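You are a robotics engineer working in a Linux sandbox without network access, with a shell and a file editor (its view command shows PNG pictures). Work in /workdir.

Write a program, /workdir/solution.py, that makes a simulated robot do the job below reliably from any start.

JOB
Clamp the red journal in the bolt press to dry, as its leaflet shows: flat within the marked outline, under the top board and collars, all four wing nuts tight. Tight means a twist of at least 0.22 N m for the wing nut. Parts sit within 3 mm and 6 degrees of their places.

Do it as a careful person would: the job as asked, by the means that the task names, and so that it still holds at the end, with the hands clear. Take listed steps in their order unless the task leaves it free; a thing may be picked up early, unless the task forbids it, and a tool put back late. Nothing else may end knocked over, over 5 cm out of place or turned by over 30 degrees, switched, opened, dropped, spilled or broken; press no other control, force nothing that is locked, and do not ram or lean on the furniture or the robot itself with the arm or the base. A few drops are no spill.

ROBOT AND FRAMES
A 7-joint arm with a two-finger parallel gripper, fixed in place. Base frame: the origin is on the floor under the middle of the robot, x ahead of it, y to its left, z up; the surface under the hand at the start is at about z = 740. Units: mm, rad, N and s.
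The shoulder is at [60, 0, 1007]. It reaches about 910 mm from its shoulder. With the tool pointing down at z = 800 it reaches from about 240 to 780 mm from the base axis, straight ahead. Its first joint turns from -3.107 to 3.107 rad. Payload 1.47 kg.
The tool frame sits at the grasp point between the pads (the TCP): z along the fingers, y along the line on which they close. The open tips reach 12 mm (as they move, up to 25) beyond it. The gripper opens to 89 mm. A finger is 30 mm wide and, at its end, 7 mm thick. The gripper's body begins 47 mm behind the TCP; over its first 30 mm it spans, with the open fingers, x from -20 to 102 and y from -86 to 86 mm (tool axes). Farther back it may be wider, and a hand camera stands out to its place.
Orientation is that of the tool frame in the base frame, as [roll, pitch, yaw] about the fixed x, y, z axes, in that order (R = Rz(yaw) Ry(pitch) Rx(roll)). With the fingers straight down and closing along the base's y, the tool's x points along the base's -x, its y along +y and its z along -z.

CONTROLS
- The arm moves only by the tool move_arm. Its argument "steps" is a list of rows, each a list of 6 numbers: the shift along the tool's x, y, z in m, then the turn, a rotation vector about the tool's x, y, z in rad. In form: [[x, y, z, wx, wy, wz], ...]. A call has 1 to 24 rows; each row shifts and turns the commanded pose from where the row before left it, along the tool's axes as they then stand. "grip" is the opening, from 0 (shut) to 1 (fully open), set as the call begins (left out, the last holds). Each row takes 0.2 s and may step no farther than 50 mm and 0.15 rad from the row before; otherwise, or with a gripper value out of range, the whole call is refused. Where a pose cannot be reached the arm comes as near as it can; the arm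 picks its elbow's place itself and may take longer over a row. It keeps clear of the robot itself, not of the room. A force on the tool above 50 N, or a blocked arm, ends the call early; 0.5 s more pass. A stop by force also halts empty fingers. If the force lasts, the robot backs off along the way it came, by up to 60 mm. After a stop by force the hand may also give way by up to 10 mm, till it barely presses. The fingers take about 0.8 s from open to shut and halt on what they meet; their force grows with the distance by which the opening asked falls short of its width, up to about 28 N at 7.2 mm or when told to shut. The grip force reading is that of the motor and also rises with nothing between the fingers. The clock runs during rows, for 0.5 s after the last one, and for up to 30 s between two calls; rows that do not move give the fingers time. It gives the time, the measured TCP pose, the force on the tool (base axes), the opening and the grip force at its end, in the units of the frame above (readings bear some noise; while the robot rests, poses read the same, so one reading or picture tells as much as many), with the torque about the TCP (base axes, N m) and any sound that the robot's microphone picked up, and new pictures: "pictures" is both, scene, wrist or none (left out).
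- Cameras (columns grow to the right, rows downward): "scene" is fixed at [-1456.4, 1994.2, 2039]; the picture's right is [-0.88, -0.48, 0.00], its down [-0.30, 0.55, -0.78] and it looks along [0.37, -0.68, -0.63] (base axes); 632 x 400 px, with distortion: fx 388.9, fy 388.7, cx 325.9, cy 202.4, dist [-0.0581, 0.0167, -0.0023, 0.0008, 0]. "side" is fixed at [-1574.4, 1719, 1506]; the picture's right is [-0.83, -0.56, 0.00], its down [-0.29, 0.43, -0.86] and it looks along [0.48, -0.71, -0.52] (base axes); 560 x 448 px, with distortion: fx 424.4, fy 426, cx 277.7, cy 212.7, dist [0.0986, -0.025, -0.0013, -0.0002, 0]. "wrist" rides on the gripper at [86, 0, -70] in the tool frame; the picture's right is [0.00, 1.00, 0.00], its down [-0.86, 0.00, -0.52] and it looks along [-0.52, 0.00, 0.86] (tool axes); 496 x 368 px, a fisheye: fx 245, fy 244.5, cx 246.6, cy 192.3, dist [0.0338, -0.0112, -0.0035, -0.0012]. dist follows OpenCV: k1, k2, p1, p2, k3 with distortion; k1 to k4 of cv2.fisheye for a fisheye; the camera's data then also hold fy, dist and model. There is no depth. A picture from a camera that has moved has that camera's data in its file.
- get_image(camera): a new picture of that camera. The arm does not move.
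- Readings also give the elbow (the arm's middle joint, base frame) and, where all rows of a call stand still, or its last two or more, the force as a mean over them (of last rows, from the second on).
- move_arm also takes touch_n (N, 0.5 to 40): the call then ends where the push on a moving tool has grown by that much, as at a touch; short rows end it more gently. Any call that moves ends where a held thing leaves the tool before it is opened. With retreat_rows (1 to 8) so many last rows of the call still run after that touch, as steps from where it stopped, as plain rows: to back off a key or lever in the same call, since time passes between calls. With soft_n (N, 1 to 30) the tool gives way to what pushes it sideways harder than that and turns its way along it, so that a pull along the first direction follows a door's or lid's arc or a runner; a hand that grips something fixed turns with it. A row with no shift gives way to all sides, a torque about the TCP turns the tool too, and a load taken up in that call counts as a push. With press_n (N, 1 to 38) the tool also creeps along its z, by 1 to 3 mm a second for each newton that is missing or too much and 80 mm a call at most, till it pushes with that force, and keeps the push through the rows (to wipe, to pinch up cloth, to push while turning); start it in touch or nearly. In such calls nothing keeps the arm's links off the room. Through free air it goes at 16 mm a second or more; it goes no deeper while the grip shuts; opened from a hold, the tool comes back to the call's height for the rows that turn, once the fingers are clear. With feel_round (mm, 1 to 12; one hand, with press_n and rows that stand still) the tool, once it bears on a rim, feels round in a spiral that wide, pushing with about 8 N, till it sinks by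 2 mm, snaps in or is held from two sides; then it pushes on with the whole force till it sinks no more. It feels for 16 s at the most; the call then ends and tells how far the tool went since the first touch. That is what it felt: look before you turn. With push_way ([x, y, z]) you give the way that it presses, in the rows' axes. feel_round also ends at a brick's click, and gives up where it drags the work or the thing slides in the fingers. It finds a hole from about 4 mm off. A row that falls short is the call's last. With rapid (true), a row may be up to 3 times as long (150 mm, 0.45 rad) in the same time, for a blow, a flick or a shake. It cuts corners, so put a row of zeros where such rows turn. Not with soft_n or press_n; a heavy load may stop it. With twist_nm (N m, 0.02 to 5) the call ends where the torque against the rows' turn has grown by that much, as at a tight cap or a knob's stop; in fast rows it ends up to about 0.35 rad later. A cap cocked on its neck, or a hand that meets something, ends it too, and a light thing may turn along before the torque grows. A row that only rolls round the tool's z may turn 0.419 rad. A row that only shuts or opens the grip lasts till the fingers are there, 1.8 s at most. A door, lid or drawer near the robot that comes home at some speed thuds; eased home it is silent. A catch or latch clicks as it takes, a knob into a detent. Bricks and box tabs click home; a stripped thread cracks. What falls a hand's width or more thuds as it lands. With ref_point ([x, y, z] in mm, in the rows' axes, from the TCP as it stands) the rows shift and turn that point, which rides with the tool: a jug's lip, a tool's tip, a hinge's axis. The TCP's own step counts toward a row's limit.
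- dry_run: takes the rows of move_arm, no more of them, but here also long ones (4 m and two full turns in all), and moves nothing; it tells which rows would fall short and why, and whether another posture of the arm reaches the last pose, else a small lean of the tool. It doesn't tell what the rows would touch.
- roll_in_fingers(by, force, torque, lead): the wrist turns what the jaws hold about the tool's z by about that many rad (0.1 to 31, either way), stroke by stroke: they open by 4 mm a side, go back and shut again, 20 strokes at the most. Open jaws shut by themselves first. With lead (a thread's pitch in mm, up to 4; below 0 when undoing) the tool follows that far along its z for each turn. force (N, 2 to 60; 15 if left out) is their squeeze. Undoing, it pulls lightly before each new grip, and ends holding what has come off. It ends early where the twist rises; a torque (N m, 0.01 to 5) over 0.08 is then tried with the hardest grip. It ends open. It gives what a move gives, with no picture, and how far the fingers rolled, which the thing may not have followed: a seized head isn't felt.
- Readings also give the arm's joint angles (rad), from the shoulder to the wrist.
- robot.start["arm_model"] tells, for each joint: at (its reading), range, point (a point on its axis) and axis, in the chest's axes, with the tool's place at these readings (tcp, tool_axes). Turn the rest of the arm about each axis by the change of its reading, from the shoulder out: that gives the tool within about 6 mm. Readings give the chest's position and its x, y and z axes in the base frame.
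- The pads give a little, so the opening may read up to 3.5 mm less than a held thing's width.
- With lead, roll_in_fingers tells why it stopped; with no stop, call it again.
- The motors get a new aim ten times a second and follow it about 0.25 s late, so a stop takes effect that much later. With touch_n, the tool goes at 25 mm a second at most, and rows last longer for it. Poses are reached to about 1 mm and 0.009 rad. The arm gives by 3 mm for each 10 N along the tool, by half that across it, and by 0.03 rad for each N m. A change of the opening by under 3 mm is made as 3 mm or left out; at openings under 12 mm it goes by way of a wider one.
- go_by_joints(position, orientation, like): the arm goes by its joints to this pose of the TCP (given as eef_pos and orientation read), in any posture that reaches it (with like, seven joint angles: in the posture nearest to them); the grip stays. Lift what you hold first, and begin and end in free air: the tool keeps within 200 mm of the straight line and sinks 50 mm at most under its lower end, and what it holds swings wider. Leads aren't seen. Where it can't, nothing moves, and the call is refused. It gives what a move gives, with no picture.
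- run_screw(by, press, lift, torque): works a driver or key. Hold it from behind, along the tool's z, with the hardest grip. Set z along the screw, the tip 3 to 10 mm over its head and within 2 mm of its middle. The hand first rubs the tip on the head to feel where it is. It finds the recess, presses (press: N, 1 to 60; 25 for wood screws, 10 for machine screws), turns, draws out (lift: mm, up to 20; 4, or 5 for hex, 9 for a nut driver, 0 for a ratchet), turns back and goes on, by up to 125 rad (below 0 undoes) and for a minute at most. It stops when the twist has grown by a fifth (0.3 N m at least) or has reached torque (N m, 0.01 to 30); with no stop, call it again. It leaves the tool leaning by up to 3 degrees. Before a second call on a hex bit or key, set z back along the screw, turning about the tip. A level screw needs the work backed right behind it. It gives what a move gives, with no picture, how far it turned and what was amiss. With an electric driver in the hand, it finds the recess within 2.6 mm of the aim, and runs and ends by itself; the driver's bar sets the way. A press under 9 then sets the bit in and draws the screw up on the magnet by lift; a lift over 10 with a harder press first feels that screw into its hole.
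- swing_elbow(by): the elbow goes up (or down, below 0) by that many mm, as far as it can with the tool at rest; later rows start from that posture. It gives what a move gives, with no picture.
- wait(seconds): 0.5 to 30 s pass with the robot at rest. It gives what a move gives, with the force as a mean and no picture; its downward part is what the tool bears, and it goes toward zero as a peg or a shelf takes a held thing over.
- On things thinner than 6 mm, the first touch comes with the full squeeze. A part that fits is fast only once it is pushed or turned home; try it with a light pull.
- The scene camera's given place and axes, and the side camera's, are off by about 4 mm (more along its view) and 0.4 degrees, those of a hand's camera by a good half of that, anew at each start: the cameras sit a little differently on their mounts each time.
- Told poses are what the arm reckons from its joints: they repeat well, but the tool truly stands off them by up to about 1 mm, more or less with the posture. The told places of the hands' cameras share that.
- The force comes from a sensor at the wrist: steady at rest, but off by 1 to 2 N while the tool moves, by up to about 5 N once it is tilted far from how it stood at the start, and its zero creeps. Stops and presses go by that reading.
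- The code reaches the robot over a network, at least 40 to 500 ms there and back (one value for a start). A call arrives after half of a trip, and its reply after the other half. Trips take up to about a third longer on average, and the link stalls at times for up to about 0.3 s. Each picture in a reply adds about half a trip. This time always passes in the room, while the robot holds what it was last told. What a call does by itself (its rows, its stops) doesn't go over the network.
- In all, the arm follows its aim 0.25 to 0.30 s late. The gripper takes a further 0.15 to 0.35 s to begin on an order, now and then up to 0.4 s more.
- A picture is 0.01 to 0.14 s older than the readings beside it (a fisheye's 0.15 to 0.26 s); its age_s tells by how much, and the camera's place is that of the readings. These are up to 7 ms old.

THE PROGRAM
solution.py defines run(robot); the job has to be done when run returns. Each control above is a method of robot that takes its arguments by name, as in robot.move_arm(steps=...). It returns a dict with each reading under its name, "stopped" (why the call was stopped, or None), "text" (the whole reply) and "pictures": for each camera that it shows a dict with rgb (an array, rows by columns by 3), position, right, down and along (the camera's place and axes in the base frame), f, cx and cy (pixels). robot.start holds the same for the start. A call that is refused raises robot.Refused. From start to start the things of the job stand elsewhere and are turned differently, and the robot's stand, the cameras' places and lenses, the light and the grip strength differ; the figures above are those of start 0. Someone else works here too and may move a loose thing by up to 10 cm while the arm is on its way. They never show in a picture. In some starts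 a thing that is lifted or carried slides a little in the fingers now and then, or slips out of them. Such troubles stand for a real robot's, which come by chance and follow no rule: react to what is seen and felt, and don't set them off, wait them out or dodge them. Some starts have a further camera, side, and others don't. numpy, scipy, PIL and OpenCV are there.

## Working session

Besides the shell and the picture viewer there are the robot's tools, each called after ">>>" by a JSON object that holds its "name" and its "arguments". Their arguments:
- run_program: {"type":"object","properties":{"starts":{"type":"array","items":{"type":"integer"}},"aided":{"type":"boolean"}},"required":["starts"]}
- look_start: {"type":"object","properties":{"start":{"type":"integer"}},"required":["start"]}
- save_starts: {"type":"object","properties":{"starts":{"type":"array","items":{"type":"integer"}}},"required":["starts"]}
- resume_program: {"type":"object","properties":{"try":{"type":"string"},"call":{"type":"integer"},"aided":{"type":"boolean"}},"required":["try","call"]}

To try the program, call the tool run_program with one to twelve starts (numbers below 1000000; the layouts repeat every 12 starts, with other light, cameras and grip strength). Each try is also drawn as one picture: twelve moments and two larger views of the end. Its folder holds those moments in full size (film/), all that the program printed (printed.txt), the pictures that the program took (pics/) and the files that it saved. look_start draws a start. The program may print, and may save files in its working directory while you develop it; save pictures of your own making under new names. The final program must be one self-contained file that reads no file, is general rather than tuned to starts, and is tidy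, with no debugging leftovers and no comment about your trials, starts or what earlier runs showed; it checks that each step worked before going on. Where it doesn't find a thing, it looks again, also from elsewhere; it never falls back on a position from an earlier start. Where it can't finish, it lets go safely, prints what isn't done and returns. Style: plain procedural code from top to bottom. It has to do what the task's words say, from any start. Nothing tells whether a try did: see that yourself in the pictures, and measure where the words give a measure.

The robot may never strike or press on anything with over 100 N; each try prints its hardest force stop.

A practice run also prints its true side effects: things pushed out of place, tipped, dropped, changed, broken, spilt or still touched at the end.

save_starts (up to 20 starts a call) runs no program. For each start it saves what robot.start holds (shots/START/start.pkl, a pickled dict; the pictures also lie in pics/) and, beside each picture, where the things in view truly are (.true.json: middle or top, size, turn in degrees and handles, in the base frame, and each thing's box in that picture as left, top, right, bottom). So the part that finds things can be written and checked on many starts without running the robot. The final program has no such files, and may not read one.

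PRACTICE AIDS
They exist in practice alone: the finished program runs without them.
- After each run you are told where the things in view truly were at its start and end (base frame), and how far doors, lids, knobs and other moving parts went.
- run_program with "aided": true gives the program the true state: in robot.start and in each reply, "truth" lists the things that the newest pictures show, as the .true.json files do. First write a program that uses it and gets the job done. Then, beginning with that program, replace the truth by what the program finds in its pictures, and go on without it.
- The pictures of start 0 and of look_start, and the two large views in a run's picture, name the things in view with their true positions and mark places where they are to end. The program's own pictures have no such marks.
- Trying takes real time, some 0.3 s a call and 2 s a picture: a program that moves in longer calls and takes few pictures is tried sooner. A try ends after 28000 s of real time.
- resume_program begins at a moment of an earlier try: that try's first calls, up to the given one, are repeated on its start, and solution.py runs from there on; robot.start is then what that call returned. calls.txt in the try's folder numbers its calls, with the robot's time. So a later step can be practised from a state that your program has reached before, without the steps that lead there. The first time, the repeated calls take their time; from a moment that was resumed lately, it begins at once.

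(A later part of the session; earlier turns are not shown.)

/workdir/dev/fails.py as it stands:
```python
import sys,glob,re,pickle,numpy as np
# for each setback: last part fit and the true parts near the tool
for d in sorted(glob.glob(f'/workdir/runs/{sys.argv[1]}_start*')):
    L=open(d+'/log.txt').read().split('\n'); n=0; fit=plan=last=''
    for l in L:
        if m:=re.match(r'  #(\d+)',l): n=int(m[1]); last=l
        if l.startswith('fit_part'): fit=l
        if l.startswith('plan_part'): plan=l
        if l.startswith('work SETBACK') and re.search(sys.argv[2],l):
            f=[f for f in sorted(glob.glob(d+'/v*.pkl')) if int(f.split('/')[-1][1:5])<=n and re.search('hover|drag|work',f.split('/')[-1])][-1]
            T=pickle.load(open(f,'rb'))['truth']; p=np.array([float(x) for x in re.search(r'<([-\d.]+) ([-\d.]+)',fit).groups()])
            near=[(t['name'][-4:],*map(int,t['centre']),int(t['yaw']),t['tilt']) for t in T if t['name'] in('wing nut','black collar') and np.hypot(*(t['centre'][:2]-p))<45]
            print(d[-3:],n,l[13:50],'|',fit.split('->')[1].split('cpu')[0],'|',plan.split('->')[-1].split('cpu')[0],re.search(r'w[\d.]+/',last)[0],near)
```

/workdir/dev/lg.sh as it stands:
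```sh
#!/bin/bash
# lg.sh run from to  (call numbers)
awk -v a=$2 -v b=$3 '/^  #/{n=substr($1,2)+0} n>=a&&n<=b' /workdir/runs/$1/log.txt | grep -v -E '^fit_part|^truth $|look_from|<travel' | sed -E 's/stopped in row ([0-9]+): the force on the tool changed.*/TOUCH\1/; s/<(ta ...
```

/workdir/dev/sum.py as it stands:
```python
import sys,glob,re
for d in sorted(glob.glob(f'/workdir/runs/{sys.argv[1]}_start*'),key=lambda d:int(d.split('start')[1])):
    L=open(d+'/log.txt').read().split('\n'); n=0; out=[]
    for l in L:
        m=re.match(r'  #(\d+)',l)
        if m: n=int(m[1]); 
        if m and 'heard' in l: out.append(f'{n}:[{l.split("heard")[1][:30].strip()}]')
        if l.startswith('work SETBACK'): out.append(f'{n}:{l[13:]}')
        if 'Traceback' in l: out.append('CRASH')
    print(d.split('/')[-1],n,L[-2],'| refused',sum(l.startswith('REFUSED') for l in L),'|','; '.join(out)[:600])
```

```bash
cd /workdir && cat dev/slips.py; for d in runs/01[678]_* runs/02*; do n=$(grep -c "^work SETBACK the .* slipped" $d/log.txt); if [ $n -gt 0 ]; then echo "$d $(grep -B6 "^work SETBACK the .* slipped" $d/log.txt | awk '/^  #/{l=$1" "$3} /^work SETBACK/{printf "%s:%s  ", $4, l}' | cut -c1-300)"; fi; done
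```

```text
import sys,glob,re
for d in sorted(glob.glob(f'/workdir/runs/{sys.argv[1]}_start*')):
    L=open(d+'/log.txt').read().split('\n')
    for i,l in enumerate(L):
        if l.startswith('work SETBACK') and 'slipped' in l:
            calls=[x for x in L[:i] if x.startswith('  #')]
            j=max(k for k,x in enumerate(calls) if ' shut<' in x)
            plan=[x for x in L[:i] if x.startswith('plan_')][-1]
            f=lambda x:re.sub(r' n\d+ .*?\[',' [',re.sub(r'^  #(\d+) ([\d.]+) (\w+)<?(\w*)<?(\w*)',r'\1 \3<\4',x)).split(' F[')[0]+' '+re.search(r'w[\d.]+/\d+',x)[0]
            print(d[-7:],l[17:24],plan.split('z')[1][:22],'|',f(calls[j]),'|',len(calls)-1-j,f(calls[-1]))
runs/016_start0 collar:#183 swing_to<travel<aim_at_bolt  nut:#295 move_to<pick_up<take_part  
runs/016_start11 collar:#185 swing_to<travel<aim_at_bolt  
runs/016_start5 collar:#258 swing_to<travel<aim_at_bolt  nut:#332 swing_to<travel<set_down  nut:#604 swing_to<travel<set_down  
runs/016_start6 nut:#388 feel_to<set_down<stand_up  
runs/017_start0 nut:#583 move_to<pick_up<take_part  
runs/017_start1 nut:#507 feel_to<set_down<stand_up  
runs/017_start2 nut:#536 feel_to<set_down<stand_up  
runs/017_start5 nut:#291 move_to<travel<mount  nut:#462 move_to<pick_up<take_part  nut:#630 move_to<pick_up<take_part  nut:#665 move_to<pick_up<take_part  nut:#702 move_to<travel<set_down  
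runs/018_start11 collar:#131 go_by_joints<swing_to<<genexpr>  nut:#387 go_by_joints<swing_to<<genexpr>  nut:#445 go_by_joints<swing_to<swing_to  nut:#485 feel_to<set_down<stand_up  
runs/020_start121 nut:#338 move_to<travel<mount  nut:#580 go_by_joints<swing_to<swing_to  
runs/020_start124 collar:#238 slip_over_bolts<mount<mount  
runs/024_start132 nut:#323 go_by_joints<swing_to<<genexpr>  nut:#384 move_to<pick_up<take_part  nut:#538 move_to<travel<set_down  nut:#801 move_to<pick_up<take_part  
runs/024_start133 collar:#216 move_to<travel<mount  collar:#289 move_to<travel<set_down  nut:#612 move_to<pick_up<take_part  nut:#768 move_to<pick_up<take_part  
runs/024_start138 nut:#556 move_to<travel<mount  
runs/024_start141 collar:#203 move_to<travel<mount  
```

>>> {"name": "run_program", "arguments": {"starts": [144,145,146,147,148,149,150,151,152,153,154,155], "aided": true}}

```text
start 144: the program ran to its end; ended at 1953 s after 1003 calls; force stops 0; side effects: none; picture: runs/025_start144/film.png
truly, at the start (base frame, mm): bolt press middle [549.0, -85.0, 790.0], turned 12.0 degrees; red journal middle [565.0, 76.0, 801.0], turned 176.0 degrees; top board middle [549.0, -314.0, 762.0], turned -152.0 degrees; black collar middle [380.0, -33.0, 746.0], turned -26.0 degrees; black collar middle [738.0, 62.0, 746.0], turned 89.0 degrees; black collar middle [365.0, 69.0, 746.0], turned 100.0 degrees; black collar middle [767.0, 137.0, 746.0], turned 74.0 degrees; wing nut middle [531.0, 172.0, 748.0], turned -68.0 degrees; wing nut middle [594.0, 180.0, 748.0], turned 38.0 degrees; book rest middle [565.0, 76.0, 760.0], turned -94.0 degrees
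truly, at the end (base frame, mm): bolt press middle [549.0, -85.0, 790.0], turned 12.0 degrees; red journal middle [549.0, -86.0, 786.0], turned -169.0 degrees; top board middle [550.0, -85.0, 820.0], turned 12.0 degrees; black collar middle [631.0, -18.0, 820.0], turned -40.0 degrees; black collar middle [467.0, -151.0, 820.0], turned 83.0 degrees; black collar middle [652.0, -114.0, 820.0], turned 76.0 degrees; black collar middle [448.0, -57.0, 820.0], turned 62.0 degrees; wing nut middle [467.0, -152.0, 837.0], turned -121.0 degrees; wing nut middle [651.0, -113.0, 837.0], turned 66.0 degrees; wing nut middle [632.0, -19.0, 837.0], turned 56.0 degrees; wing nut middle [448.0, -58.0, 837.0], turned -111.0 degrees; book rest middle [565.0, 76.0, 760.0], turned -94.0 degrees; press leaflet middle [882.0, -106.0, 873.0], turned -90.0 degrees; brass rule middle [595.0, -530.0, 756.0], turned 0.0 degrees
The journal is clamped and all four wing nuts are tight.

start 145: the program ran to its end; ended at 1942 s after 1053 calls; force stops 0; side effects: none; picture: runs/025_start145/film.png
truly, at the start (base frame, mm): bolt press middle [597.0, -27.0, 790.0], turned -89.0 degrees; red journal middle [620.0, 154.0, 801.0], turned -177.0 degrees; top board middle [526.0, -282.0, 762.0], turned 174.0 degrees; black collar middle [710.0, 88.0, 746.0], turned 89.0 degrees; black collar middle [483.0, -92.0, 746.0], turned 126.0 degrees; black collar middle [730.0, -57.0, 746.0], turned 78.0 degrees; wing nut middle [404.0, 156.0, 748.0], turned 140.0 degrees; wing nut middle [382.0, 71.0, 748.0], turned -99.0 degrees; wing nut middle [790.0, 112.0, 748.0], turned 156.0 degrees; wing nut middle [495.0, 79.0, 748.0], turned 95.0 degrees; book rest middle [620.0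, 154.0, 760.0], turned -87.0 degrees
truly, at the end (base frame, mm): bolt press middle [596.0, -27.0, 790.0], turned -89.0 degrees; red journal middle [597.0, -26.0, 786.0], turned 91.0 degrees; top board middle [596.0, -26.0, 820.0], turned -89.0 degrees; black collar middle [642.0, 68.0, 820.0], turned 5.0 degrees; black collar middle [550.0, -122.0, 820.0], turned 62.0 degrees; black collar middle [646.0, -119.0, 820.0], turned 103.0 degrees; black collar middle [546.0, 66.0, 820.0], turned 79.0 degrees; wing nut middle [642.0, 68.0, 837.0], turned -112.0 degrees; wing nut middle [546.0, 66.0, 837.0], turned -112.0 degrees; wing nut middle [550.0, -122.0, 837.0], turned -108.0 degrees; wing nut middle [646.0, -120.0, 837.0], turned 69.0 degrees; book rest middle [620.0, 154.0, 760.0], turned -87.0 degrees; press leaflet middle [931.0, -10.0, 873.0], turned -90.0 degrees
The journal is clamped and all four wing nuts are tight.

start 146: the program ran to its end; ended at 2283 s after 1041 calls; force stops 0; side effects: none; picture: runs/025_start146/film.png
truly, at the start (base frame, mm): bolt press middle [531.0, -202.0, 790.0], turned 16.0 degrees; red journal middle [547.0, 2.0, 801.0], turned -177.0 degrees; top board middle [633.0, -430.0, 762.0], turned 170.0 degrees; black collar middle [780.0, -119.0, 746.0], turned -74.0 degrees; black collar middle [723.0, -166.0, 746.0], turned 90.0 degrees; black collar middle [760.0, 34.0, 746.0], turned 161.0 degrees; wing nut middle [354.0, 43.0, 748.0], turned -156.0 degrees; wing nut middle [671.0, 11.0, 748.0], turned 90.0 degrees; letter e type middle [555.0, -630.0, 756.0], turned -86.0 degrees; book rest middle [547.0, 2.0, 760.0], turned -87.0 degrees; brass rule middle [645.0, -580.0, 756.0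], turned 0.0 degrees
truly, at the end (base frame, mm): bolt press middle [530.0, -201.0, 790.0], turned 16.0 degrees; red journal middle [529.0, -202.0, 786.0], turned -163.0 degrees; top board middle [529.0, -201.0, 820.0], turned -164.0 degrees; black collar middle [426.0, -181.0, 820.0], turned 91.0 degrees; black collar middle [454.0, -273.0, 820.0], turned -56.0 degrees; black collar middle [607.0, -128.0, 820.0], turned 88.0 degrees; black collar middle [634.0, -220.0, 820.0], turned 136.0 degrees; wing nut middle [453.0, -274.0, 837.0], turned -138.0 degrees; wing nut middle [634.0, -220.0, 837.0], turned 57.0 degrees; wing nut middle [426.0, -182.0, 837.0], turned -127.0 degrees; wing nut middle [606.0, -128.0, 837.0], turned -116.0 degrees; book rest middle [547.0, 2.0, 760.0], turned -87.0 degrees; press leaflet middle [927.0, -194.0, 873.0], turned -88.0 degrees; brass rule middle [645.0, -580.0, 756.0], turned 0.0 degrees
Setback: the fingers didn't close on the nut.
Setback: the nut isn't where it was.
The journal is clamped and all four wing nuts are tight.

start 147: the program ran to its end; ended at 1858 s after 1012 calls; force stops 0; side effects: none; picture: runs/025_start147/film.png
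truly, at the start (base frame, mm): bolt press middle [539.0, -161.0, 790.0], turned -173.0 degrees; red journal middle [528.0, 35.0, 801.0], turned 157.0 degrees; top board middle [530.0, -391.0, 762.0], turned -146.0 degrees; black collar middle [363.0, -99.0, 746.0], turned -9.0 degrees; black collar middle [377.0, 17.0, 746.0], turned 144.0 degrees; black collar middle [706.0, -52.0, 746.0], turned -149.0 degrees; black collar middle [704.0, -109.0, 746.0], turned -123.0 degrees; wing nut middle [693.0, 8.0, 748.0], turned -21.0 degrees; wing nut middle [635.0, -50.0, 748.0], turned -176.0 degrees; wing nut middle [575.0, 168.0, 748.0], turned -113.0 degrees; wing nut middle [731.0, 123.0, 748.0], turned 144.0 degrees; book rest middle [528.0, 35.0, 760.0], turned -113.0 degrees
truly, at the end (base frame, mm): bolt press middle [539.0, -161.0, 790.0], turned -173.0 degrees; red journal middle [538.0, -161.0, 786.0], turned -173.0 degrees; top board middle [540.0, -161.0, 820.0], turned 7.0 degrees; black collar middle [452.0, -220.0, 820.0], turned -48.0 degrees; black collar middle [440.0, -125.0, 820.0], turned 114.0 degrees; black collar middle [638.0, -196.0, 820.0], turned -156.0 degrees; black collar middle [627.0, -101.0, 820.0], turned 173.0 degrees; wing nut middle [452.0, -220.0, 837.0], turned 52.0 degrees; wing nut middle [626.0, -101.0, 837.0], turned -132.0 degrees; wing nut middle [638.0, -197.0, 837.0], turned 59.0 degrees; wing nut middle [440.0, -125.0, 837.0], turned 59.0 degrees; book rest middle [528.0, 35.0, 760.0], turned -113.0 degrees; press leaflet middle [863.0, -126.0, 873.0], turned -91.0 degrees; brass rule middle [595.0, -580.0, 756.0], turned 0.0 degrees; letter e type middle [505.0, -630.0, 756.0], turned -86.0 degrees; letter a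 type middle [573.0, -630.0, 756.0], turned -88.0 degrees
The journal is clamped and all four wing nuts are tight.

start 148: the program ran to its end; ended at 1911 s after 1016 calls; force stops 0; side effects: none; picture: runs/025_start148/film.png
truly, at the start (base frame, mm): bolt press middle [455.0, -123.0, 790.0], turned -177.0 degrees; red journal middle [575.0, 20.0, 801.0], turned 179.0 degrees; top board middle [547.0, -391.0, 762.0], turned -14.0 degrees; black collar middle [370.0, 31.0, 746.0], turned 20.0 degrees; black collar middle [655.0, -76.0, 746.0], turned 101.0 degrees; black collar middle [313.0, 6.0, 746.0], turned -34.0 degrees; black collar middle [424.0, 12.0, 746.0], turned 19.0 degrees; wing nut middle [628.0, -132.0, 748.0], turned 116.0 degrees; wing nut middle [744.0, 148.0, 748.0], turned -100.0 degrees; wing nut middle [476.0, 140.0, 748.0], turned 147.0 degrees; wing nut middle [653.0, -208.0, 748.0], turned -98.0 degrees; brass rule middle [595.0, -580.0, 756.0], turned 0.0 degrees; letter e type middle [505.0, -630.0, 756.0], turned -86.0 degrees; letter a type middle [573.0, -630.0, 756.0], turned -88.0 degrees
truly, at the end (base frame, mm): bolt press middle [454.0, -123.0, 790.0], turned -177.0 degrees; red journal middle [454.0, -123.0, 786.0], turned -177.0 degrees; top board middle [454.0, -122.0, 820.0], turned 3.0 degrees; black collar middle [363.0, -175.0, 820.0], turned -77.0 degrees; black collar middle [358.0, -79.0, 820.0], turned 118.0 degrees; black collar middle [550.0, -165.0, 820.0], turned -67.0 degrees; black collar middle [546.0, -70.0, 820.0], turned -9.0 degrees; wing nut middle [546.0, -70.0, 837.0], turned -111.0 degrees; wing nut middle [358.0, -80.0, 837.0], turned -114.0 degrees; wing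 nut middle [551.0, -166.0, 837.0], turned -124.0 degrees; wing nut middle [363.0, -176.0, 837.0], turned -134.0 degrees; book rest middle [575.0, 20.0, 760.0], turned -91.0 degrees; press leaflet middle [860.0, -229.0, 873.0], turned -86.0 degrees; brass rule middle [595.0, -580.0, 756.0], turned 0.0 degrees
Setback: the nut slipped in the fingers.
The journal is clamped and all four wing nuts are tight.

start 149: the program ran to its end; ended at 1762 s after 1082 calls; force stops 0; side effects: none; picture: runs/025_start149/film.png
truly, at the start (base frame, mm): bolt press middle [554.0, -126.0, 790.0], turned 100.0 degrees; red journal middle [615.0, 55.0, 801.0], turned -180.0 degrees; top board middle [591.0, -388.0, 762.0], turned 13.0 degrees; black collar middle [723.0, -146.0, 746.0], turned -101.0 degrees; black collar middle [408.0, -29.0, 746.0], turned 166.0 degrees; black collar middle [650.0, 146.0, 746.0], turned -58.0 degrees; black collar middle [724.0, 0.0, 746.0], turned -49.0 degrees; wing nut middle [875.0, 129.0, 748.0], turned -2.0 degrees; wing nut middle [603.0, 129.0, 748.0], turned -78.0 degrees; wing nut middle [515.0, 153.0, 748.0], turned -52.0 degrees; wing nut middle [714.0, 202.0, 748.0], turned 25.0 degrees; book rest middle [615.0, 55.0, 760.0], turned -90.0 degrees
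truly, at the end (base frame, mm): bolt press middle [553.0, -126.0, 790.0], turned 100.0 degrees; red journal middle [554.0, -126.0, 786.0], turned 100.0 degrees; top board middle [554.0, -126.0, 820.0], turned 100.0 degrees; black collar middle [617.0, -210.0, 820.0], turned -89.0 degrees; black collar middle [585.0, -25.0, 820.0], turned -141.0 degrees; black collar middle [523.0, -227.0, 820.0], turned -56.0 degrees; wing nut middle [825.0, 112.0, 748.0], turned -34.0 degrees; wing nut middle [617.0, -210.0, 840.0], turned -111.0 degrees; wing nut middle [522.0, -227.0, 840.0], turned 64.0 degrees; book rest middle [615.0, 55.0, 760.0], turned -90.0 degrees; press leaflet middle [895.0, -133.0, 873.0], turned -83.0 degrees; yellow painting t-shirt middle [716.0, 390.0, 775.0], its own corners (two of the hem, then the upper outer ends) [[796.0, 386.0, 742.0], [721.0, 367.0, 741.0], [699.0, 489.0, 741.0], [777.0, 317.0, 743.0]], the middle of its top edge [624.0, 443.0, 742.0], 17% lying open; mailer leaflet middle [932.0, 480.0, 873.0], turned -90.0 degrees
Setback: the fingers didn't close on the nut.
Setback: the fingers didn't close on the nut.
Setback: the nut isn't where it was.
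Setback: the fingers didn't close on the nut.
Setback: the fingers didn't close on the nut.
Setback: the fingers didn't close on the nut.
Setback: the fingers didn't close on the nut.
Setback: the fingers didn't close on the nut.
Setback: the nut isn't where it was.
Setback: no clear way to reach it.
Setback: the fingers didn't close on the nut.
Setback: the fingers didn't close on the nut.
Setback: the nut isn't where it was.
Not done: putting on all wing nuts; tightening the wing nuts.

start 150: the program ran to its end; ended at 2103 s after 983 calls; force stops 0; side effects: none; picture: runs/025_start150/film.png
truly, at the start (base frame, mm): bolt press middle [571.0, 29.0, 790.0], turned -92.0 degrees; red journal middle [574.0, 226.0, 801.0], turned 144.0 degrees; top board middle [498.0, -222.0, 762.0], turned -21.0 degrees; black collar middle [362.0, 27.0, 746.0], turned 135.0 degrees; black collar middle [841.0, 348.0, 746.0], turned -126.0 degrees; black collar middle [683.0, 243.0, 746.0], turned 37.0 degrees; black collar middle [688.0, -7.0, 746.0], turned 44.0 degrees; wing nut middle [569.0, 344.0, 748.0], turned 28.0 degrees; wing nut middle [729.0, 94.0, 748.0], turned -148.0 degrees; wing nut middle [399.0, 231.0, 748.0], turned 75.0 degrees; wing nut middle [736.0, -105.0, 748.0], turned -22.0 degrees; book rest middle [574.0, 226.0, 760.0], turned -126.0 degrees
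truly, at the end (base frame, mm): bolt press middle [569.0, 29.0, 790.0], turned -92.0 degrees; red journal middle [569.0, 29.0, 786.0], turned 88.0 degrees; top board middle [569.0, 29.0, 820.0], turned 89.0 degrees; black collar middle [614.0, -67.0, 820.0], turned 136.0 degrees; black collar middle [518.0, -63.0, 820.0], turned -113.0 degrees; black collar middle [620.0, 121.0, 820.0], turned 54.0 degrees; black collar middle [525.0, 124.0, 820.0], turned 25.0 degrees; wing nut middle [518.0, -64.0, 837.0], turned -112.0 degrees; wing nut middle [525.0, 124.0, 837.0], turned 92.0 degrees; wing nut middle [621.0, 121.0, 837.0], turned -91.0 degrees; wing nut middle [614.0, -67.0, 837.0], turned -109.0 degrees; book rest middle [574.0, 226.0, 760.0], turned -126.0 degrees; press leaflet middle [879.0, 62.0, 873.0], turned -90.0 degrees; brass rule middle [595.0, -380.0, 756.0], turned 0.0 degrees
Setback: the fingers didn't close on the board.
Setback: the arm finds no way there.
The journal is clamped and all four wing nuts are tight.

start 151: the program ran to its end; ended at 2295 s after 1147 calls; force stops 0; side effects: none; picture: runs/025_start151/film.png
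truly, at the start (base frame, mm): bolt press middle [623.0, -171.0, 790.0], turned -161.0 degrees; red journal middle [566.0, 2.0, 801.0], turned -175.0 degrees; top board middle [500.0, -410.0, 762.0], turned 36.0 degrees; black collar middle [731.0, -5.0, 746.0], turned -73.0 degrees; black collar middle [480.0, 164.0, 746.0], turned -60.0 degrees; black collar middle [764.0, 164.0, 746.0], turned -104.0 degrees; black collar middle [363.0, -103.0, 746.0], turned 27.0 degrees; wing nut middle [549.0, 94.0, 748.0], turned 35.0 degrees; wing nut middle [831.0, 91.0, 748.0], turned -12.0 degrees; wing nut middle [306.0, 71.0, 748.0], turned -12.0 degrees; letter e type middle [505.0, -630.0, 756.0], turned -86.0 degrees
truly, at the end (base frame, mm): bolt press middle [622.0, -171.0, 790.0], turned -161.0 degrees; red journal middle [623.0, -170.0, 786.0], turned -160.0 degrees; top board middle [622.0, -171.0, 820.0], turned -160.0 degrees; black collar middle [517.0, -156.0, 820.0], turned -144.0 degrees; black collar middle [549.0, -246.0, 820.0], turned -74.0 degrees; black collar middle [727.0, -185.0, 820.0], turned -170.0 degrees; black collar middle [696.0, -95.0, 820.0], turned 46.0 degrees; wing nut middle [695.0, -94.0, 837.0], turned -111.0 degrees; wing nut middle [518.0, -156.0, 837.0], turned 60.0 degrees; wing nut middle [727.0, -185.0, 837.0], turned -118.0 degrees; wing nut middle [549.0, -247.0, 837.0], turned -128.0 degrees; book rest middle [566.0, 2.0, 760.0], turned -85.0 degrees; press leaflet middle [876.0, -177.0, 873.0], turned -90.0 degrees
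Setback: the collar slipped in the fingers.
Setback: the fingers didn't close on the nut.
Setback: the fingers didn't close on the nut.
Setback: the nut isn't where it was.
Setback: the nut slipped in the fingers.
The journal is clamped and all four wing nuts are tight.

start 152: the program ran to its end; ended at 2091 s after 1043 calls; force stops 0; side effects: none; picture: runs/025_start152/film.png
truly, at the start (base frame, mm): bolt press middle [464.0, 5.0, 790.0], turned 56.0 degrees; red journal middle [602.0, 208.0, 801.0], turned 155.0 degrees; top board middle [459.0, -228.0, 762.0], turned -170.0 degrees; black collar middle [581.0, 322.0, 746.0], turned 46.0 degrees; black collar middle [715.0, 321.0, 746.0], turned 37.0 degrees; black collar middle [666.0, 327.0, 746.0], turned -82.0 degrees; black collar middle [675.0, 16.0, 746.0], turned 26.0 degrees; wing nut middle [335.0, 282.0, 748.0], turned -55.0 degrees; wing nut middle [710.0, 65.0, 748.0], turned -164.0 degrees; wing nut middle [410.0, 270.0, 748.0], turned 40.0 degrees; wing nut middle [423.0, 200.0, 748.0], turned 68.0 degrees; book rest middle [602.0, 208.0, 760.0], turned -115.0 degrees; press leaflet middle [848.0, 28.0, 873.0], turned -91.0 degrees
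truly, at the end (base frame, mm): bolt press middle [462.0, 6.0, 790.0], turned 55.0 degrees; red journal middle [462.0, 6.0, 786.0], turned 54.0 degrees; top board middle [463.0, 6.0, 820.0], turned -125.0 degrees; black collar middle [448.0, -98.0, 820.0], turned 22.0 degrees; black collar middle [369.0, -43.0, 820.0], turned 33.0 degrees; black collar middle [555.0, 55.0, 820.0], turned -87.0 degrees; black collar middle [478.0, 110.0, 820.0], turned 58.0 degrees; wing nut middle [368.0, -43.0, 837.0], turned -111.0 degrees; wing nut middle [447.0, -99.0, 837.0], turned -117.0 degrees; wing nut middle [555.0, 55.0, 837.0], turned -97.0 degrees; wing nut middle [477.0, 110.0, 837.0], turned -88.0 degrees; book rest middle [602.0, 208.0, 760.0], turned -115.0 degrees; press leaflet middle [848.0, 28.0, 873.0], turned -91.0 degrees; brass rule middle [595.0, -380.0, 756.0], turned 0.0 degrees
truly, parts that move: brown mailer right front ear turns from 90 (shut) to 0 (open) degrees: -0 at the start, -0 to -0 on the way, -0 at the end
The journal is clamped and all four wing nuts are tight.

start 153: the program ran to its end; ended at 2261 s after 1061 calls; force stops 0; side effects: none; picture: runs/025_start153/film.png
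truly, at the start (base frame, mm): bolt press middle [545.0, -87.0, 790.0], turned 11.0 degrees; red journal middle [568.0, 66.0, 801.0], turned -177.0 degrees; top board middle [508.0, -309.0, 762.0], turned -155.0 degrees; black collar middle [749.0, 76.0, 746.0], turned 164.0 degrees; black collar middle [720.0, 25.0, 746.0], turned 79.0 degrees; wing nut middle [495.0, 156.0, 748.0], turned -114.0 degrees; wing nut middle [431.0, 79.0, 748.0], turned -138.0 degrees; wing nut middle [516.0, 233.0, 748.0], turned -32.0 degrees; wing nut middle [806.0, 131.0, 748.0], turned 88.0 degrees
truly, at the end (base frame, mm): bolt press middle [545.0, -86.0, 790.0], turned 11.0 degrees; red journal middle [544.0, -86.0, 786.0], turned -169.0 degrees; top board middle [546.0, -85.0, 820.0], turned 11.0 degrees; black collar middle [444.0, -58.0, 820.0], turned 14.0 degrees; black collar middle [646.0, -115.0, 820.0], turned 126.0 degrees; black collar middle [629.0, -21.0, 820.0], turned 76.0 degrees; black collar middle [463.0, -152.0, 820.0], turned -23.0 degrees; wing nut middle [462.0, -151.0, 837.0], turned 54.0 degrees; wing nut middle [628.0, -21.0, 837.0], turned 75.0 degrees; wing nut middle [646.0, -115.0, 837.0], turned 66.0 degrees; wing nut middle [443.0, -57.0, 837.0], turned -113.0 degrees; book rest middle [568.0, 66.0, 760.0], turned -87.0 degrees; press leaflet middle [893.0, -126.0, 873.0], turned -92.0 degrees; brass rule middle [595.0, -530.0, 756.0], turned 0.0 degrees
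The journal is clamped and all four wing nuts are tight.

start 154: the program ran to its end; ended at 1989 s after 1048 calls; force stops 0; side effects: none; picture: runs/025_start154/film.png
truly, at the start (base frame, mm): bolt press middle [609.0, -184.0, 790.0], turned -126.0 degrees; red journal middle [590.0, 15.0, 801.0], turned -176.0 degrees; top board middle [676.0, -425.0, 762.0], turned -166.0 degrees; black collar middle [407.0, -49.0, 746.0], turned 125.0 degrees; black collar middle [600.0, 119.0, 746.0], turned 25.0 degrees; black collar middle [773.0, -79.0, 746.0], turned 167.0 degrees; black collar middle [536.0, 95.0, 746.0], turned -129.0 degrees; wing nut middle [461.0, 177.0, 748.0], turned -62.0 degrees; wing nut middle [667.0, 115.0, 748.0], turned -69.0 degrees; wing nut middle [706.0, -7.0, 748.0], turned 169.0 degrees; wing nut middle [757.0, 70.0, 748.0], turned 85.0 degrees; book rest middle [590.0, 15.0, 760.0], turned -86.0 degrees; yellow painting t-shirt middle [716.0, 340.0, 775.0], its own corners (two of the hem, then the upper outer ends) [[796.0, 336.0, 742.0], [721.0, 317.0, 741.0], [699.0, 439.0, 741.0], [777.0, 267.0, 743.0]], the middle of its top edge [624.0, 393.0, 742.0], 17% lying open
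truly, at the end (base frame, mm): bolt press middle [609.0, -184.0, 790.0], turned -126.0 degrees; red journal middle [608.0, -184.0, 786.0], turned 54.0 degrees; top board middle [609.0, -185.0, 820.0], turned -127.0 degrees; black collar middle [592.0, -288.0, 820.0], turned 124.0 degrees; black collar middle [515.0, -232.0, 820.0], turned 7.0 degrees; black collar middle [625.0, -79.0, 820.0], turned 153.0 degrees; black collar middle [704.0, -137.0, 820.0], turned -132.0 degrees; wing nut middle [514.0, -231.0, 837.0], turned 51.0 degrees; wing nut middle [703.0, -136.0, 837.0], turned -115.0 degrees; wing nut middle [625.0, -80.0, 837.0], turned 73.0 degrees; wing nut middle [592.0, -288.0, 837.0], turned 47.0 degrees; book rest middle [590.0, 14.0, 760.0], turned -86.0 degrees; press leaflet middle [932.0, -170.0, 873.0], turned -90.0 degrees
Setback: the nut slipped in the fingers.
The journal is clamped and all four wing nuts are tight.

start 155: the program ran to its end; ended at 1831 s after 1088 calls; force stops 0; side effects: none; picture: runs/025_start155/film.png
truly, at the start (base frame, mm): bolt press middle [540.0, -170.0, 790.0], turned -90.0 degrees; red journal middle [550.0, 7.0, 801.0], turned -179.0 degrees; top board middle [616.0, -395.0, 762.0], turned -163.0 degrees; black collar middle [399.0, -163.0, 746.0], turned -82.0 degrees; black collar middle [442.0, 33.0, 746.0], turned -44.0 degrees; black collar middle [375.0, 5.0, 746.0], turned 67.0 degrees; black collar middle [657.0, -79.0, 746.0], turned 42.0 degrees; wing nut middle [636.0, 87.0, 748.0], turned 73.0 degrees; wing nut middle [699.0, 89.0, 748.0], turned -158.0 degrees; wing nut middle [721.0, -16.0, 748.0], turned -119.0 degrees; book rest middle [550.0, 7.0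, 760.0], turned -89.0 degrees
truly, at the end (base frame, mm): bolt press middle [540.0, -170.0, 790.0], turned -90.0 degrees; red journal middle [539.0, -170.0, 786.0], turned -90.0 degrees; top board middle [540.0, -169.0, 820.0], turned -90.0 degrees; black collar middle [588.0, -263.0, 820.0], turned -74.0 degrees; black collar middle [493.0, -263.0, 820.0], turned -61.0 degrees; black collar middle [588.0, -76.0, 820.0], turned 56.0 degrees; black collar middle [492.0, -75.0, 820.0], turned 61.0 degrees; wing nut middle [452.0, -154.0, 748.0], turned -126.0 degrees; wing nut middle [492.0, -76.0, 839.0], turned 80.0 degrees; wing nut middle [492.0, -264.0, 839.0], turned 58.0 degrees; wing nut middle [588.0, -264.0, 838.0], turned 64.0 degrees; book rest middle [550.0, 7.0, 760.0], turned -89.0 degrees
Setback: the journal slipped in the fingers.
Setback: the arm finds no way there.
Setback: the nut slipped in the fingers.
Setback: the nut slipped in the fingers.
Setback: the nut isn't where it was.
Setback: the nut isn't where it was.
Setback: the nut isn't where it was.
Setback: the arm finds no way there.
Setback: the nut isn't where it was.
Setback: the nut isn't where it was.
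Setback: the arm finds no way there.
Setback: the nut isn't where it was.
Setback: the nut isn't where it was.
Setback: the nut isn't where it was.
Setback: the nut isn't where it was.
Setback: the nut isn't where it was.
Not done: putting on all wing nuts; tightening the wing nuts.
```

```bash
cd /workdir; python dev/sum.py 025 | cut -c1-700; python dev/fails.py 025 "close on the nut|isn't where" | cut -c1-260
```

```text
025_start144 1003 END 1953.1 | refused 2 | 
025_start145 1053 END 1941.9 | refused 6 | 
025_start146 1041 END 2282.1 | refused 2 | 555:the fingers didn't close on the nut; 575:[: thud]; 584:the nut isn't where it was
025_start147 1012 END 1857.7 | refused 3 | 
025_start148 1016 END 1910.4 | refused 2 | 376:the nut slipped in the fingers
025_start149 1082 END 1762.2 | refused 2 | 619:the fingers didn't close on the nut; 656:the fingers didn't close on the nut; 697:the nut isn't where it was; 738:the fingers didn't close on the nut; 780:the fingers didn't close on the nut; 831:the fingers didn't close on the nut; 869:the fingers didn't close on the nut; 905:the fingers didn't close on the nut; 942:the nut isn't where it was; 970:no clear way to reach it; 1007:the fingers didn't close on the nut; 1042:the fingers didn't close on the nut; 1081:the nut isn't where it was
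025_start150 983 END 2102.7 | refused 10 | 89:the fingers didn't close on the board; 145:the arm finds no way there
025_start151 1147 END 2294.8 | refused 1 | 152:[: thud]; 152:the collar slipped in the fingers; 488:the fingers didn't close on the nut; 619:the fingers didn't close on the nut; 660:the nut isn't where it was; 699:the nut slipped in the fingers
025_start152 1043 END 2090.6 | refused 2 | 
025_start153 1061 END 2260.6 | refused 0 | 
025_start154 1048 END 1988.7 | refused 4 | 589:[: thud]; 589:the nut slipped in the fingers
025_start155 1088 END 1831.1 | refused 17 | 48:the journal slipped in the fingers; 139:the arm finds no way there; 277:the nut slipped in the fingers; 660:the nut slipped in the fingers; 715:the nut isn't where it was; 753:the nut isn't where it was; 793:the nut isn't where it was; 802:the arm finds no way there; 840:the nut isn't where it was; 880:the nut isn't where it was; 889:the arm finds no way there; 927:the nut isn't where it was; 970:the nut isn't where it was; 1009:the nut isn't where it was; 1048:the nut isn't where it was; 1087:the nut isn't where it was
146 555 the fingers didn't close on the nut |  (<856.4 74.3 747.1 y-2.0 z0.00>, 0.38)  |  <853.9 64.3 770.5 y-2.0 z-0.85> o38 fetch  w12.0/ [(' nut', 855, 63, 748, -2, 90)]
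146 584 the nut isn't where it was |  (<550.3 -73.6 738.7 y22.6 z1.00>, -0.50)  |  <476.5 -62.0 765.2 y-161.8 z-1.00> o57 stand up  w56.5/ []
149 619 the fingers didn't close on the nut |  (<878.8 140.2 748.5 y-2.7 z0.00>, 0.37)  |  <870.7 132.1 770.7 y-14.1 z-0.70> o38 fetch  w12.1/ [(' nut', 875, 129, 748, -2, 90)]
149 656 the fingers didn't close on the nut |  (<882.4 136.7 748.5 y-14.1 z0.00>, 0.37)  |  <872.8 130.4 770.7 y-25.5 z-0.70> o38 fetch  w12.1/ [(' nut', 877, 126, 748, -14, 90)]
149 697 the nut isn't where it was |  (<829.0 127.5 740.0 y86.6 z1.00>, -0.54)  |  <872.8 130.4 770.7 y-25.5 z-0.70> o38 fetch  w0.0/ []
149 738 the fingers didn't close on the nut |  (<878.6 136.7 748.5 y-22.5 z0.00>, 0.38)  |  <863.6 132.1 768.5 y-22.5 z-0.54> o38 fetch  w12.1/ [(' nut', 871, 127, 748, -22, 90)]
149 780 the fingers didn't close on the nut |  (<878.0 134.2 748.5 y-20.9 z0.00>, 0.39)  |  <864.2 131.3 768.5 y-32.3 z-0.54> o38 fetch  w12.1/ [(' nut', 871, 124, 748, -21, 90)]
149 831 the fingers didn't close on the nut |  (<834.0 129.7 748.5 y-34.1 z0.00>, 0.40)  |  <821.8 125.8 770.7 y-34.1 z-0.70> o38 fetch  w12.1/ [(' nut', 825, 121, 748, -34, 90)]
149 869 the fingers didn't close on the nut |  (<832.9 128.9 748.5 y-30.8 z0.00>, 0.41)  |  <821.0 124.4 770.7 y-30.8 z-0.70> o38 fetch  w12.1/ [(' nut', 824, 119, 748, -31, 90)]
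149 905 the fingers didn't close on the nut |  (<832.0 127.1 748.5 y-30.1 z0.00>, 0.40)  |  <820.1 122.4 770.7 y-30.1 z-0.70> o38 fetch  w12.1/ [(' nut', 823, 117, 748, -30, 90)]
149 942 the nut isn't where it was |  (<776.9 116.1 740.0 y71.6 z1.00>, -0.52)  |  <820.1 122.4 770.7 y-30.1 z-0.70> o38 fetch  w0.0/ []
149 1007 the fingers didn't close on the nut |  (<832.9 125.1 748.5 y-28.1 z0.00>, 0.40)  |  <821.3 120.0 770.7 y-28.1 z-0.70> o38 fetch  w12.1/ [(' nut', 824, 115, 748, -27, 90)]
149 1042 the fingers didn't close on the nut |  (<832.7 122.8 748.5 y-25.7 z0.00>, 0.40)  |  <822.1 118.5 770.7 y-37.1 z-0.70> o38 fetch  w12.1/ [(' nut', 825, 113, 748, -25, 90)]
149 1081 the nut isn't where it was |  (<777.3 113.5 740.0 y68.2 z1.00>, -0.52)  |  <822.1 118.5 770.7 y-37.1 z-0.70> o38 fetch  w0.0/ []
151 488 the fingers didn't close on the nut |  (<833.4 99.9 747.6 y-12.4 z0.00>, 0.36)  |  <829.2 91.0 771.0 y-23.9 z-0.85> o38 fetch  w12.0/ [(' nut', 831, 91, 748, -12, 90)]
151 619 the fingers didn't close on the nut |  (<833.9 93.4 747.7 y-24.9 z0.00>, 0.37)  |  <822.6 87.7 769.9 y-24.9 z-0.70> o38 fetch  w12.0/ [(' nut', 830, 86, 748, -25, 90)]
151 660 the nut isn't where it was |  (<772.5 86.0 739.2 y67.3 z1.00>, -0.52)  |  <822.6 87.7 769.9 y-24.9 z-0.70> o38 fetch  w0.0/ []
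155 715 the nut isn't where it was |  (<467.6 -138.0 813.1 y85.5 z1.00>, -0.50)  |  <492.4 -170.1 853.4 y-105.3 z-1.00> o22 mount  w22.0/ [(' nut', 451, -147, 748, -119, 90)]
155 753 the nut isn't where it was |  (<347.0 -121.1 739.1 y-170.7 z1.00>, -0.50)  |  None  w0.0/ []
155 793 the nut isn't where it was |  (<403.9 -152.8 739.1 y41.7 z1.00>, -0.53)  |  None  w0.0/ []
155 840 the nut isn't where it was |  (<398.0 -147.3 739.1 y47.4 z1.00>, -0.50)  |  None  w0.0/ []
155 880 the nut isn't where it was |  (<401.6 -166.7 739.1 y62.5 z1.00>, -0.50)  |  None  w0.0/ []
155 927 the nut isn't where it was |  (<404.7 -151.8 739.1 y166.1 z1.00>, -0.53)  |  None  w0.0/ []
155 970 the nut isn't where it was |  (<398.0 -149.0 739.1 y47.9 z1.00>, -0.50)  |  None  w0.0/ []
155 1009 the nut isn't where it was |  (<396.9 -148.7 739.1 y94.8 z1.00>, -0.50)  |  None  w0.0/ []
155 1048 the nut isn't where it was |  (<398.6 -153.1 739.1 y68.7 z1.00>, -0.50)  |  None  w0.0/ []
155 1087 the nut isn't where it was |  (<351.0 -147.4 739.1 y-178.7 z1.00>, -0.50)  |  None  w0.0/ []
```

```bash
cd /workdir && dev/lg.sh 025_start155 738 803 230 | grep -v -E 'survey|^bolts|^nuts|go_by.*y-?[0-9]+\.[0-9] F.*w0.0.*xx' | grep -v -E " 10[23][0-9]\.[0-9]\]" | head -60; grep -E "^REFUSED" runs/025_start155/log.txt | cut -c1-200 | sort | uniq -c
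```

```text
  #738 1267.6 open_to<look_closely n1 (grip=0.00) [475.5, -191.3, 922.5] y17.5 F[0.3, -0.2, 0.8] Tz0.03 w0.0/20  
truth nut [451.0, -147.0, 748.0] -119 t90
plan_part  -> None
  #742 1274.0 go_by_joints<swing_to<<genexpr> n0  [438.8, -148.9, 936.7] y0.2 F[0.1, 0.0, 1.0] Tz0.0 w0.0/20 q[-0.39 -0.27 -0.01  2.45  0.07  0.83 -0.45] 
  #744 1281.0 feel_to<drag_clear n24 (touch_n=3) [438.5, -149.8, 781.1] y-0.3 F[0.0, -0.2, 1.1] Tz0.02 w0.0/21  
  #745 1282.2 feel_to<drag_clear n7 (touch_n=3) [438.5, -150.0, 778.7] y-0.3 F[0.0, 0.4, 1.0] Tz0.0 w0.0/20  TOUCH3
  #746 1283.4 feel_to<drag_clear n7 (touch_n=3) [438.4, -150.1, 778.7] y0.2 F[-0.2, 0.1, 0.9] Tz0.01 w0.0/20  TOUCH3
  #747 1287.4 drag_clear<take_part<start_nut n17 (press_n=4) [388.6, -150.3, 766.2] y0.2 F[0.3, 0.1, 2.5] Tz0.01 w0.0/20  
  #748 1288.5 move_to<drag_clear n2  [387.8, -149.7, 820.3] y0.2 F[0.2, -0.2, 0.9] Tz0.01 w0.0/21  
  #749 1289.4 open_to<look_closely<drag_clear n1 (grip=0.00) [388.3, -149.7, 820.1] y0.2 F[0.5, 0.0, 0.5] Tz0.0 w0.0/21  
  #751 1292.7 go_by_joints<swing_to<<genexpr> n0  [341.0, -174.3, 937.5] y22.6 F[-0.1, -0.1, 0.7] Tz0.02 w0.0/21 q[-0.64 -0.55 -0.04  2.67  0.26  0.91 -1.22] 
drag_clear SETBACK the nut isn't where it was
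start_nut SETBACK the nut isn't where it was
work SETBACK the nut isn't where it was
  #754 1296.4 move_to<free_hand n2  [339.5, -174.0, 871.4] y22.2 F[0.1, -0.4, 0.6] Tz0.03 w0.0/20  
free_hand () -> None
truth press [540.0, -170.0, 790.0] -90 t0 | journal [539.0, -170.0, 786.0] -90 t0 | board [540.0, -169.0, 820.0] -90 t0 | collar [588.0, -263.0, 820.0] -74 t0 | collar [588.0, -76.0, 820.0] 56 t0 | nut [588.0, -264.0, 838.0] 64 t0
truth nut [453.0, -147.0, 748.0] -117 t90
find  -> <540.0 -170.0 773.1 y88.4 z1.00>
truth press [540.0, -170.0, 790.0] -90 t0 | journal [539.0, -170.0, 786.0] -90 t0 | board [540.0, -169.0, 820.0] -90 t0 | collar [492.0, -75.0, 820.0] 61 t0 | nut [453.0, -147.0, 748.0] -117 t90 | nut [492.0, -76.0, 839.0] 80 t0
find_parts  -> (nut<464.2 -153.5 747.6 y-118.1 z0.00>)
run_nut_down (0) -> None
run_nut_down (1) -> None
run_nut_down (2) -> None
  #774 1332.0 move_to<free_hand<check_press n2  [476.3, -150.0, 966.2] y-18.5 F[0.0, 0.3, 0.5] Tz-0.01 w0.0/20  
free_hand () -> None
  #775 1332.9 open_to<check_press n1 (grip=0.00) [476.3, -150.3, 966.4] y-18.5 F[0.2, 0.2, 0.7] Tz-0.01 w0.0/20  
truth press [540.0, -170.0, 790.0] -90 t0 | journal [539.0, -170.0, 786.0] -90 t0 | board [540.0, -169.0, 820.0] -90 t0 | collar [492.0, -75.0, 820.0] 61 t0 | nut [453.0, -147.0, 748.0] -117 t90 | nut [492.0, -76.0, 839.0] 80 t0
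plan_part  -> None
  #778 1336.2 open_to<look_closely n1 (grip=0.00) [475.1, -151.9, 922.3] y-17.0 F[0.0, 0.2, 0.8] Tz0.0 w0.0/20  
truth nut [453.0, -147.0, 748.0] -117 t90
plan_part  -> None
  #782 1342.0 go_by_joints<swing_to<<genexpr> n0  [440.2, -150.4, 935.6] y0.2 F[-0.2, 0.2, 0.9] Tz0.01 w0.0/20 q[-0.38 -0.26 -0.02  2.45  0.07  0.82 -0.45] 
  #784 1349.1 feel_to<drag_clear n24 (touch_n=3) [439.7, -149.7, 781.8] y0.0 F[0.2, 0.0, 1.1] Tz0.01 w0.0/20  
  #785 1350.5 feel_to<drag_clear n8 (touch_n=3) [439.7, -149.1, 778.6] y0.0 F[-0.1, 0.6, 2.6] Tz0.01 w0.0/19  TOUCH4
  #786 1351.7 feel_to<drag_clear n7 (touch_n=3) [439.6, -149.3, 778.6] y0.0 F[-1.1, 0.5, 4.0] Tz0.0 w0.0/20  TOUCH3
  #787 1355.7 drag_clear<take_part<start_nut n17 (press_n=4) [389.9, -149.2, 766.2] y0.0 F[1.1, 0.5, 3.3] Tz0.0 w0.0/20  
  #788 1356.8 move_to<drag_clear n2  [390.0, -149.2, 820.5] y0.0 F[0.1, 0.0, 0.8] Tz0.0 w0.0/20  
  #789 1357.7 open_to<look_closely<drag_clear n1 (grip=0.00) [390.2, -149.4, 820.3] y0.0 F[0.0, -0.1, 0.7] Tz0.01 w0.0/20  
  #791 1361.0 go_by_joints<swing_to<<genexpr> n0  [342.1, -174.7, 937.2] y22.5 F[0.2, 0.1, 0.7] Tz0.02 w0.0/20 q[-0.64 -0.54 -0.04  2.67  0.25  0.91 -1.21] 
truth nut [448.0, -147.0, 748.0] -119 t122
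drag_clear SETBACK the nut isn't where it was
start_nut SETBACK the nut isn't where it was
work SETBACK the nut isn't where it was
  #794 1364.8 move_to<free_hand n2  [342.0, -174.7, 871.2] y22.5 F[0.2, -0.1, 0.7] Tz0.03 w0.0/20  
free_hand () -> None
REFUSED go_by_joints it found no way there; nothing moved [-0.43 -0.76  0.01  2.57  0.15  1.06 -0.48] [-0.64 -0.55 -0.04  2.67  0.25  0.91 -1.21]
  #798 1368.1 go_by_joints<swing_to<swing_to n0  [360.5, -143.9, 986.7] y11.5 F[0.2, 0.3, 0.9] Tz0.0 w0.0/20 q[-0.54 -0.66 -0.01  2.62  0.2   0.99 -0.84] 
REFUSED go_by_joints it found no way there; nothing moved [-0.43 -0.76  0.01  2.57  0.15  1.06 -0.48] [-0.54 -0.66 -0.01  2.62  0.2   0.99 -0.84]
  #800 1369.3 go_by_joints<swing_to<swing_to n0  [366.0, -127.8, 1010.9] y5.8 F[0.2, 0.2, 1.0] Tz0.01 w0.0/20 q[-0.48 -0.71 -0.    2.59  0.17  1.03 -0.66] 
REFUSED go_by_joints it found no way there; nothing moved [-0.43 -0.76  0.01  2.57  0.15  1.06 -0.48] [-0.48 -0.71 -0.    2.59  0.17  1.03 -0.66]
REFUSED go_by_joints it found no way there; nothing moved [-0.43 -0.76  0.01  2.57  0.15  1.06 -0.48] [-0.46 -0.74  0.01  2.58  0.15  1.04 -0.56]
work SETBACK the arm finds no way there
      1 REFUSED go_by_joints it found no way there; nothing moved [-0.43 -0.76  0.01  2.57  0.15  1.06 -0.48] [-0.36  0.16  0.02  1.94 -0.01  1.03 -1.91]
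      1 REFUSED go_by_joints it found no way there; nothing moved [-0.43 -0.76  0.01  2.57  0.15  1.06 -0.48] [-0.39 -0.3   0.01  2.26  0.07  1.04 -1.19]
      1 REFUSED go_by_joints it found no way there; nothing moved [-0.43 -0.76  0.01  2.57  0.15  1.06 -0.48] [-0.41 -0.53  0.01  2.42  0.11  1.05 -0.84]
      1 REFUSED go_by_joints it found no way there; nothing moved [-0.43 -0.76  0.01  2.57  0.15  1.06 -0.48] [-0.45 -0.65  0.03  2.49  0.14  1.06 -0.67]
      1 REFUSED go_by_joints it found no way there; nothing moved [-0.43 -0.76  0.01  2.57  0.15  1.06 -0.48] [-0.46 -0.73  0.    2.58  0.16  1.04 -0.57]
      1 REFUSED go_by_joints it found no way there; nothing moved [-0.43 -0.76  0.01  2.57  0.15  1.06 -0.48] [-0.46 -0.74  0.01  2.58  0.15  1.04 -0.56]
      1 REFUSED go_by_joints it found no way there; nothing moved [-0.43 -0.76  0.01  2.57  0.15  1.06 -0.48] [-0.48 -0.71 -0.    2.59  0.17  1.03 -0.66]
      1 REFUSED go_by_joints it found no way there; nothing moved [-0.43 -0.76  0.01  2.57  0.15  1.06 -0.48] [-0.49 -0.7   0.    2.59  0.17  1.02 -0.66]
      1 REFUSED go_by_joints it found no way there; nothing moved [-0.43 -0.76  0.01  2.57  0.15  1.06 -0.48] [-0.54 -0.66 -0.01  2.62  0.2   0.99 -0.84]
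      1 REFUSED go_by_joints it found no way there; nothing moved [-0.43 -0.76  0.01  2.57  0.15  1.06 -0.48] [-0.55 -0.64 -0.02  2.62  0.19  0.98 -0.84]
      1 REFUSED go_by_joints it found no way there; nothing moved [-0.43 -0.76  0.01  2.57  0.15  1.06 -0.48] [-0.64 -0.55 -0.04  2.67  0.25  0.91 -1.21]
      1 REFUSED go_by_joints it found no way there; nothing moved [-0.43 -0.76  0.01  2.57  0.15  1.06 -0.48] [-0.67 -0.52 -0.04  2.66  0.25  0.9  -1.2 ]
      1 REFUSED go_by_joints it found no way there; nothing moved [-0.81 -0.05  0.01  2.42 -1.63 -0.61 -0.5 ] [-0.15  0.04  0.17  1.83 -0.01  1.27  0.  ]
      1 REFUSED go_by_joints it found no way there; nothing moved [-0.81 -0.05  0.01  2.42 -1.63 -0.61 -0.5 ] [-0.34 -0.   -0.05  2.12 -0.81  0.34 -0.26]
      1 REFUSED go_by_joints it found no way there; nothing moved [-0.82  0.15 -0.01  2.75 -0.93 -1.    0.21] [0.36 0.14 0.01 1.95 0.   1.05 0.02]
      1 REFUSED go_by_joints it found no way there; nothing moved [-0.83  0.15 -0.    2.74 -0.94 -1.    0.22] [ 0.28  1.01  0.07  0.58 -0.06  1.55 -1.54]
      1 REFUSED go_by_joints it found no way there; nothing moved [-0.83  0.16 -0.    2.75 -0.94 -1.    0.21] [ 0.11  0.63  0.07  1.25 -0.05  1.26 -1.79]
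```

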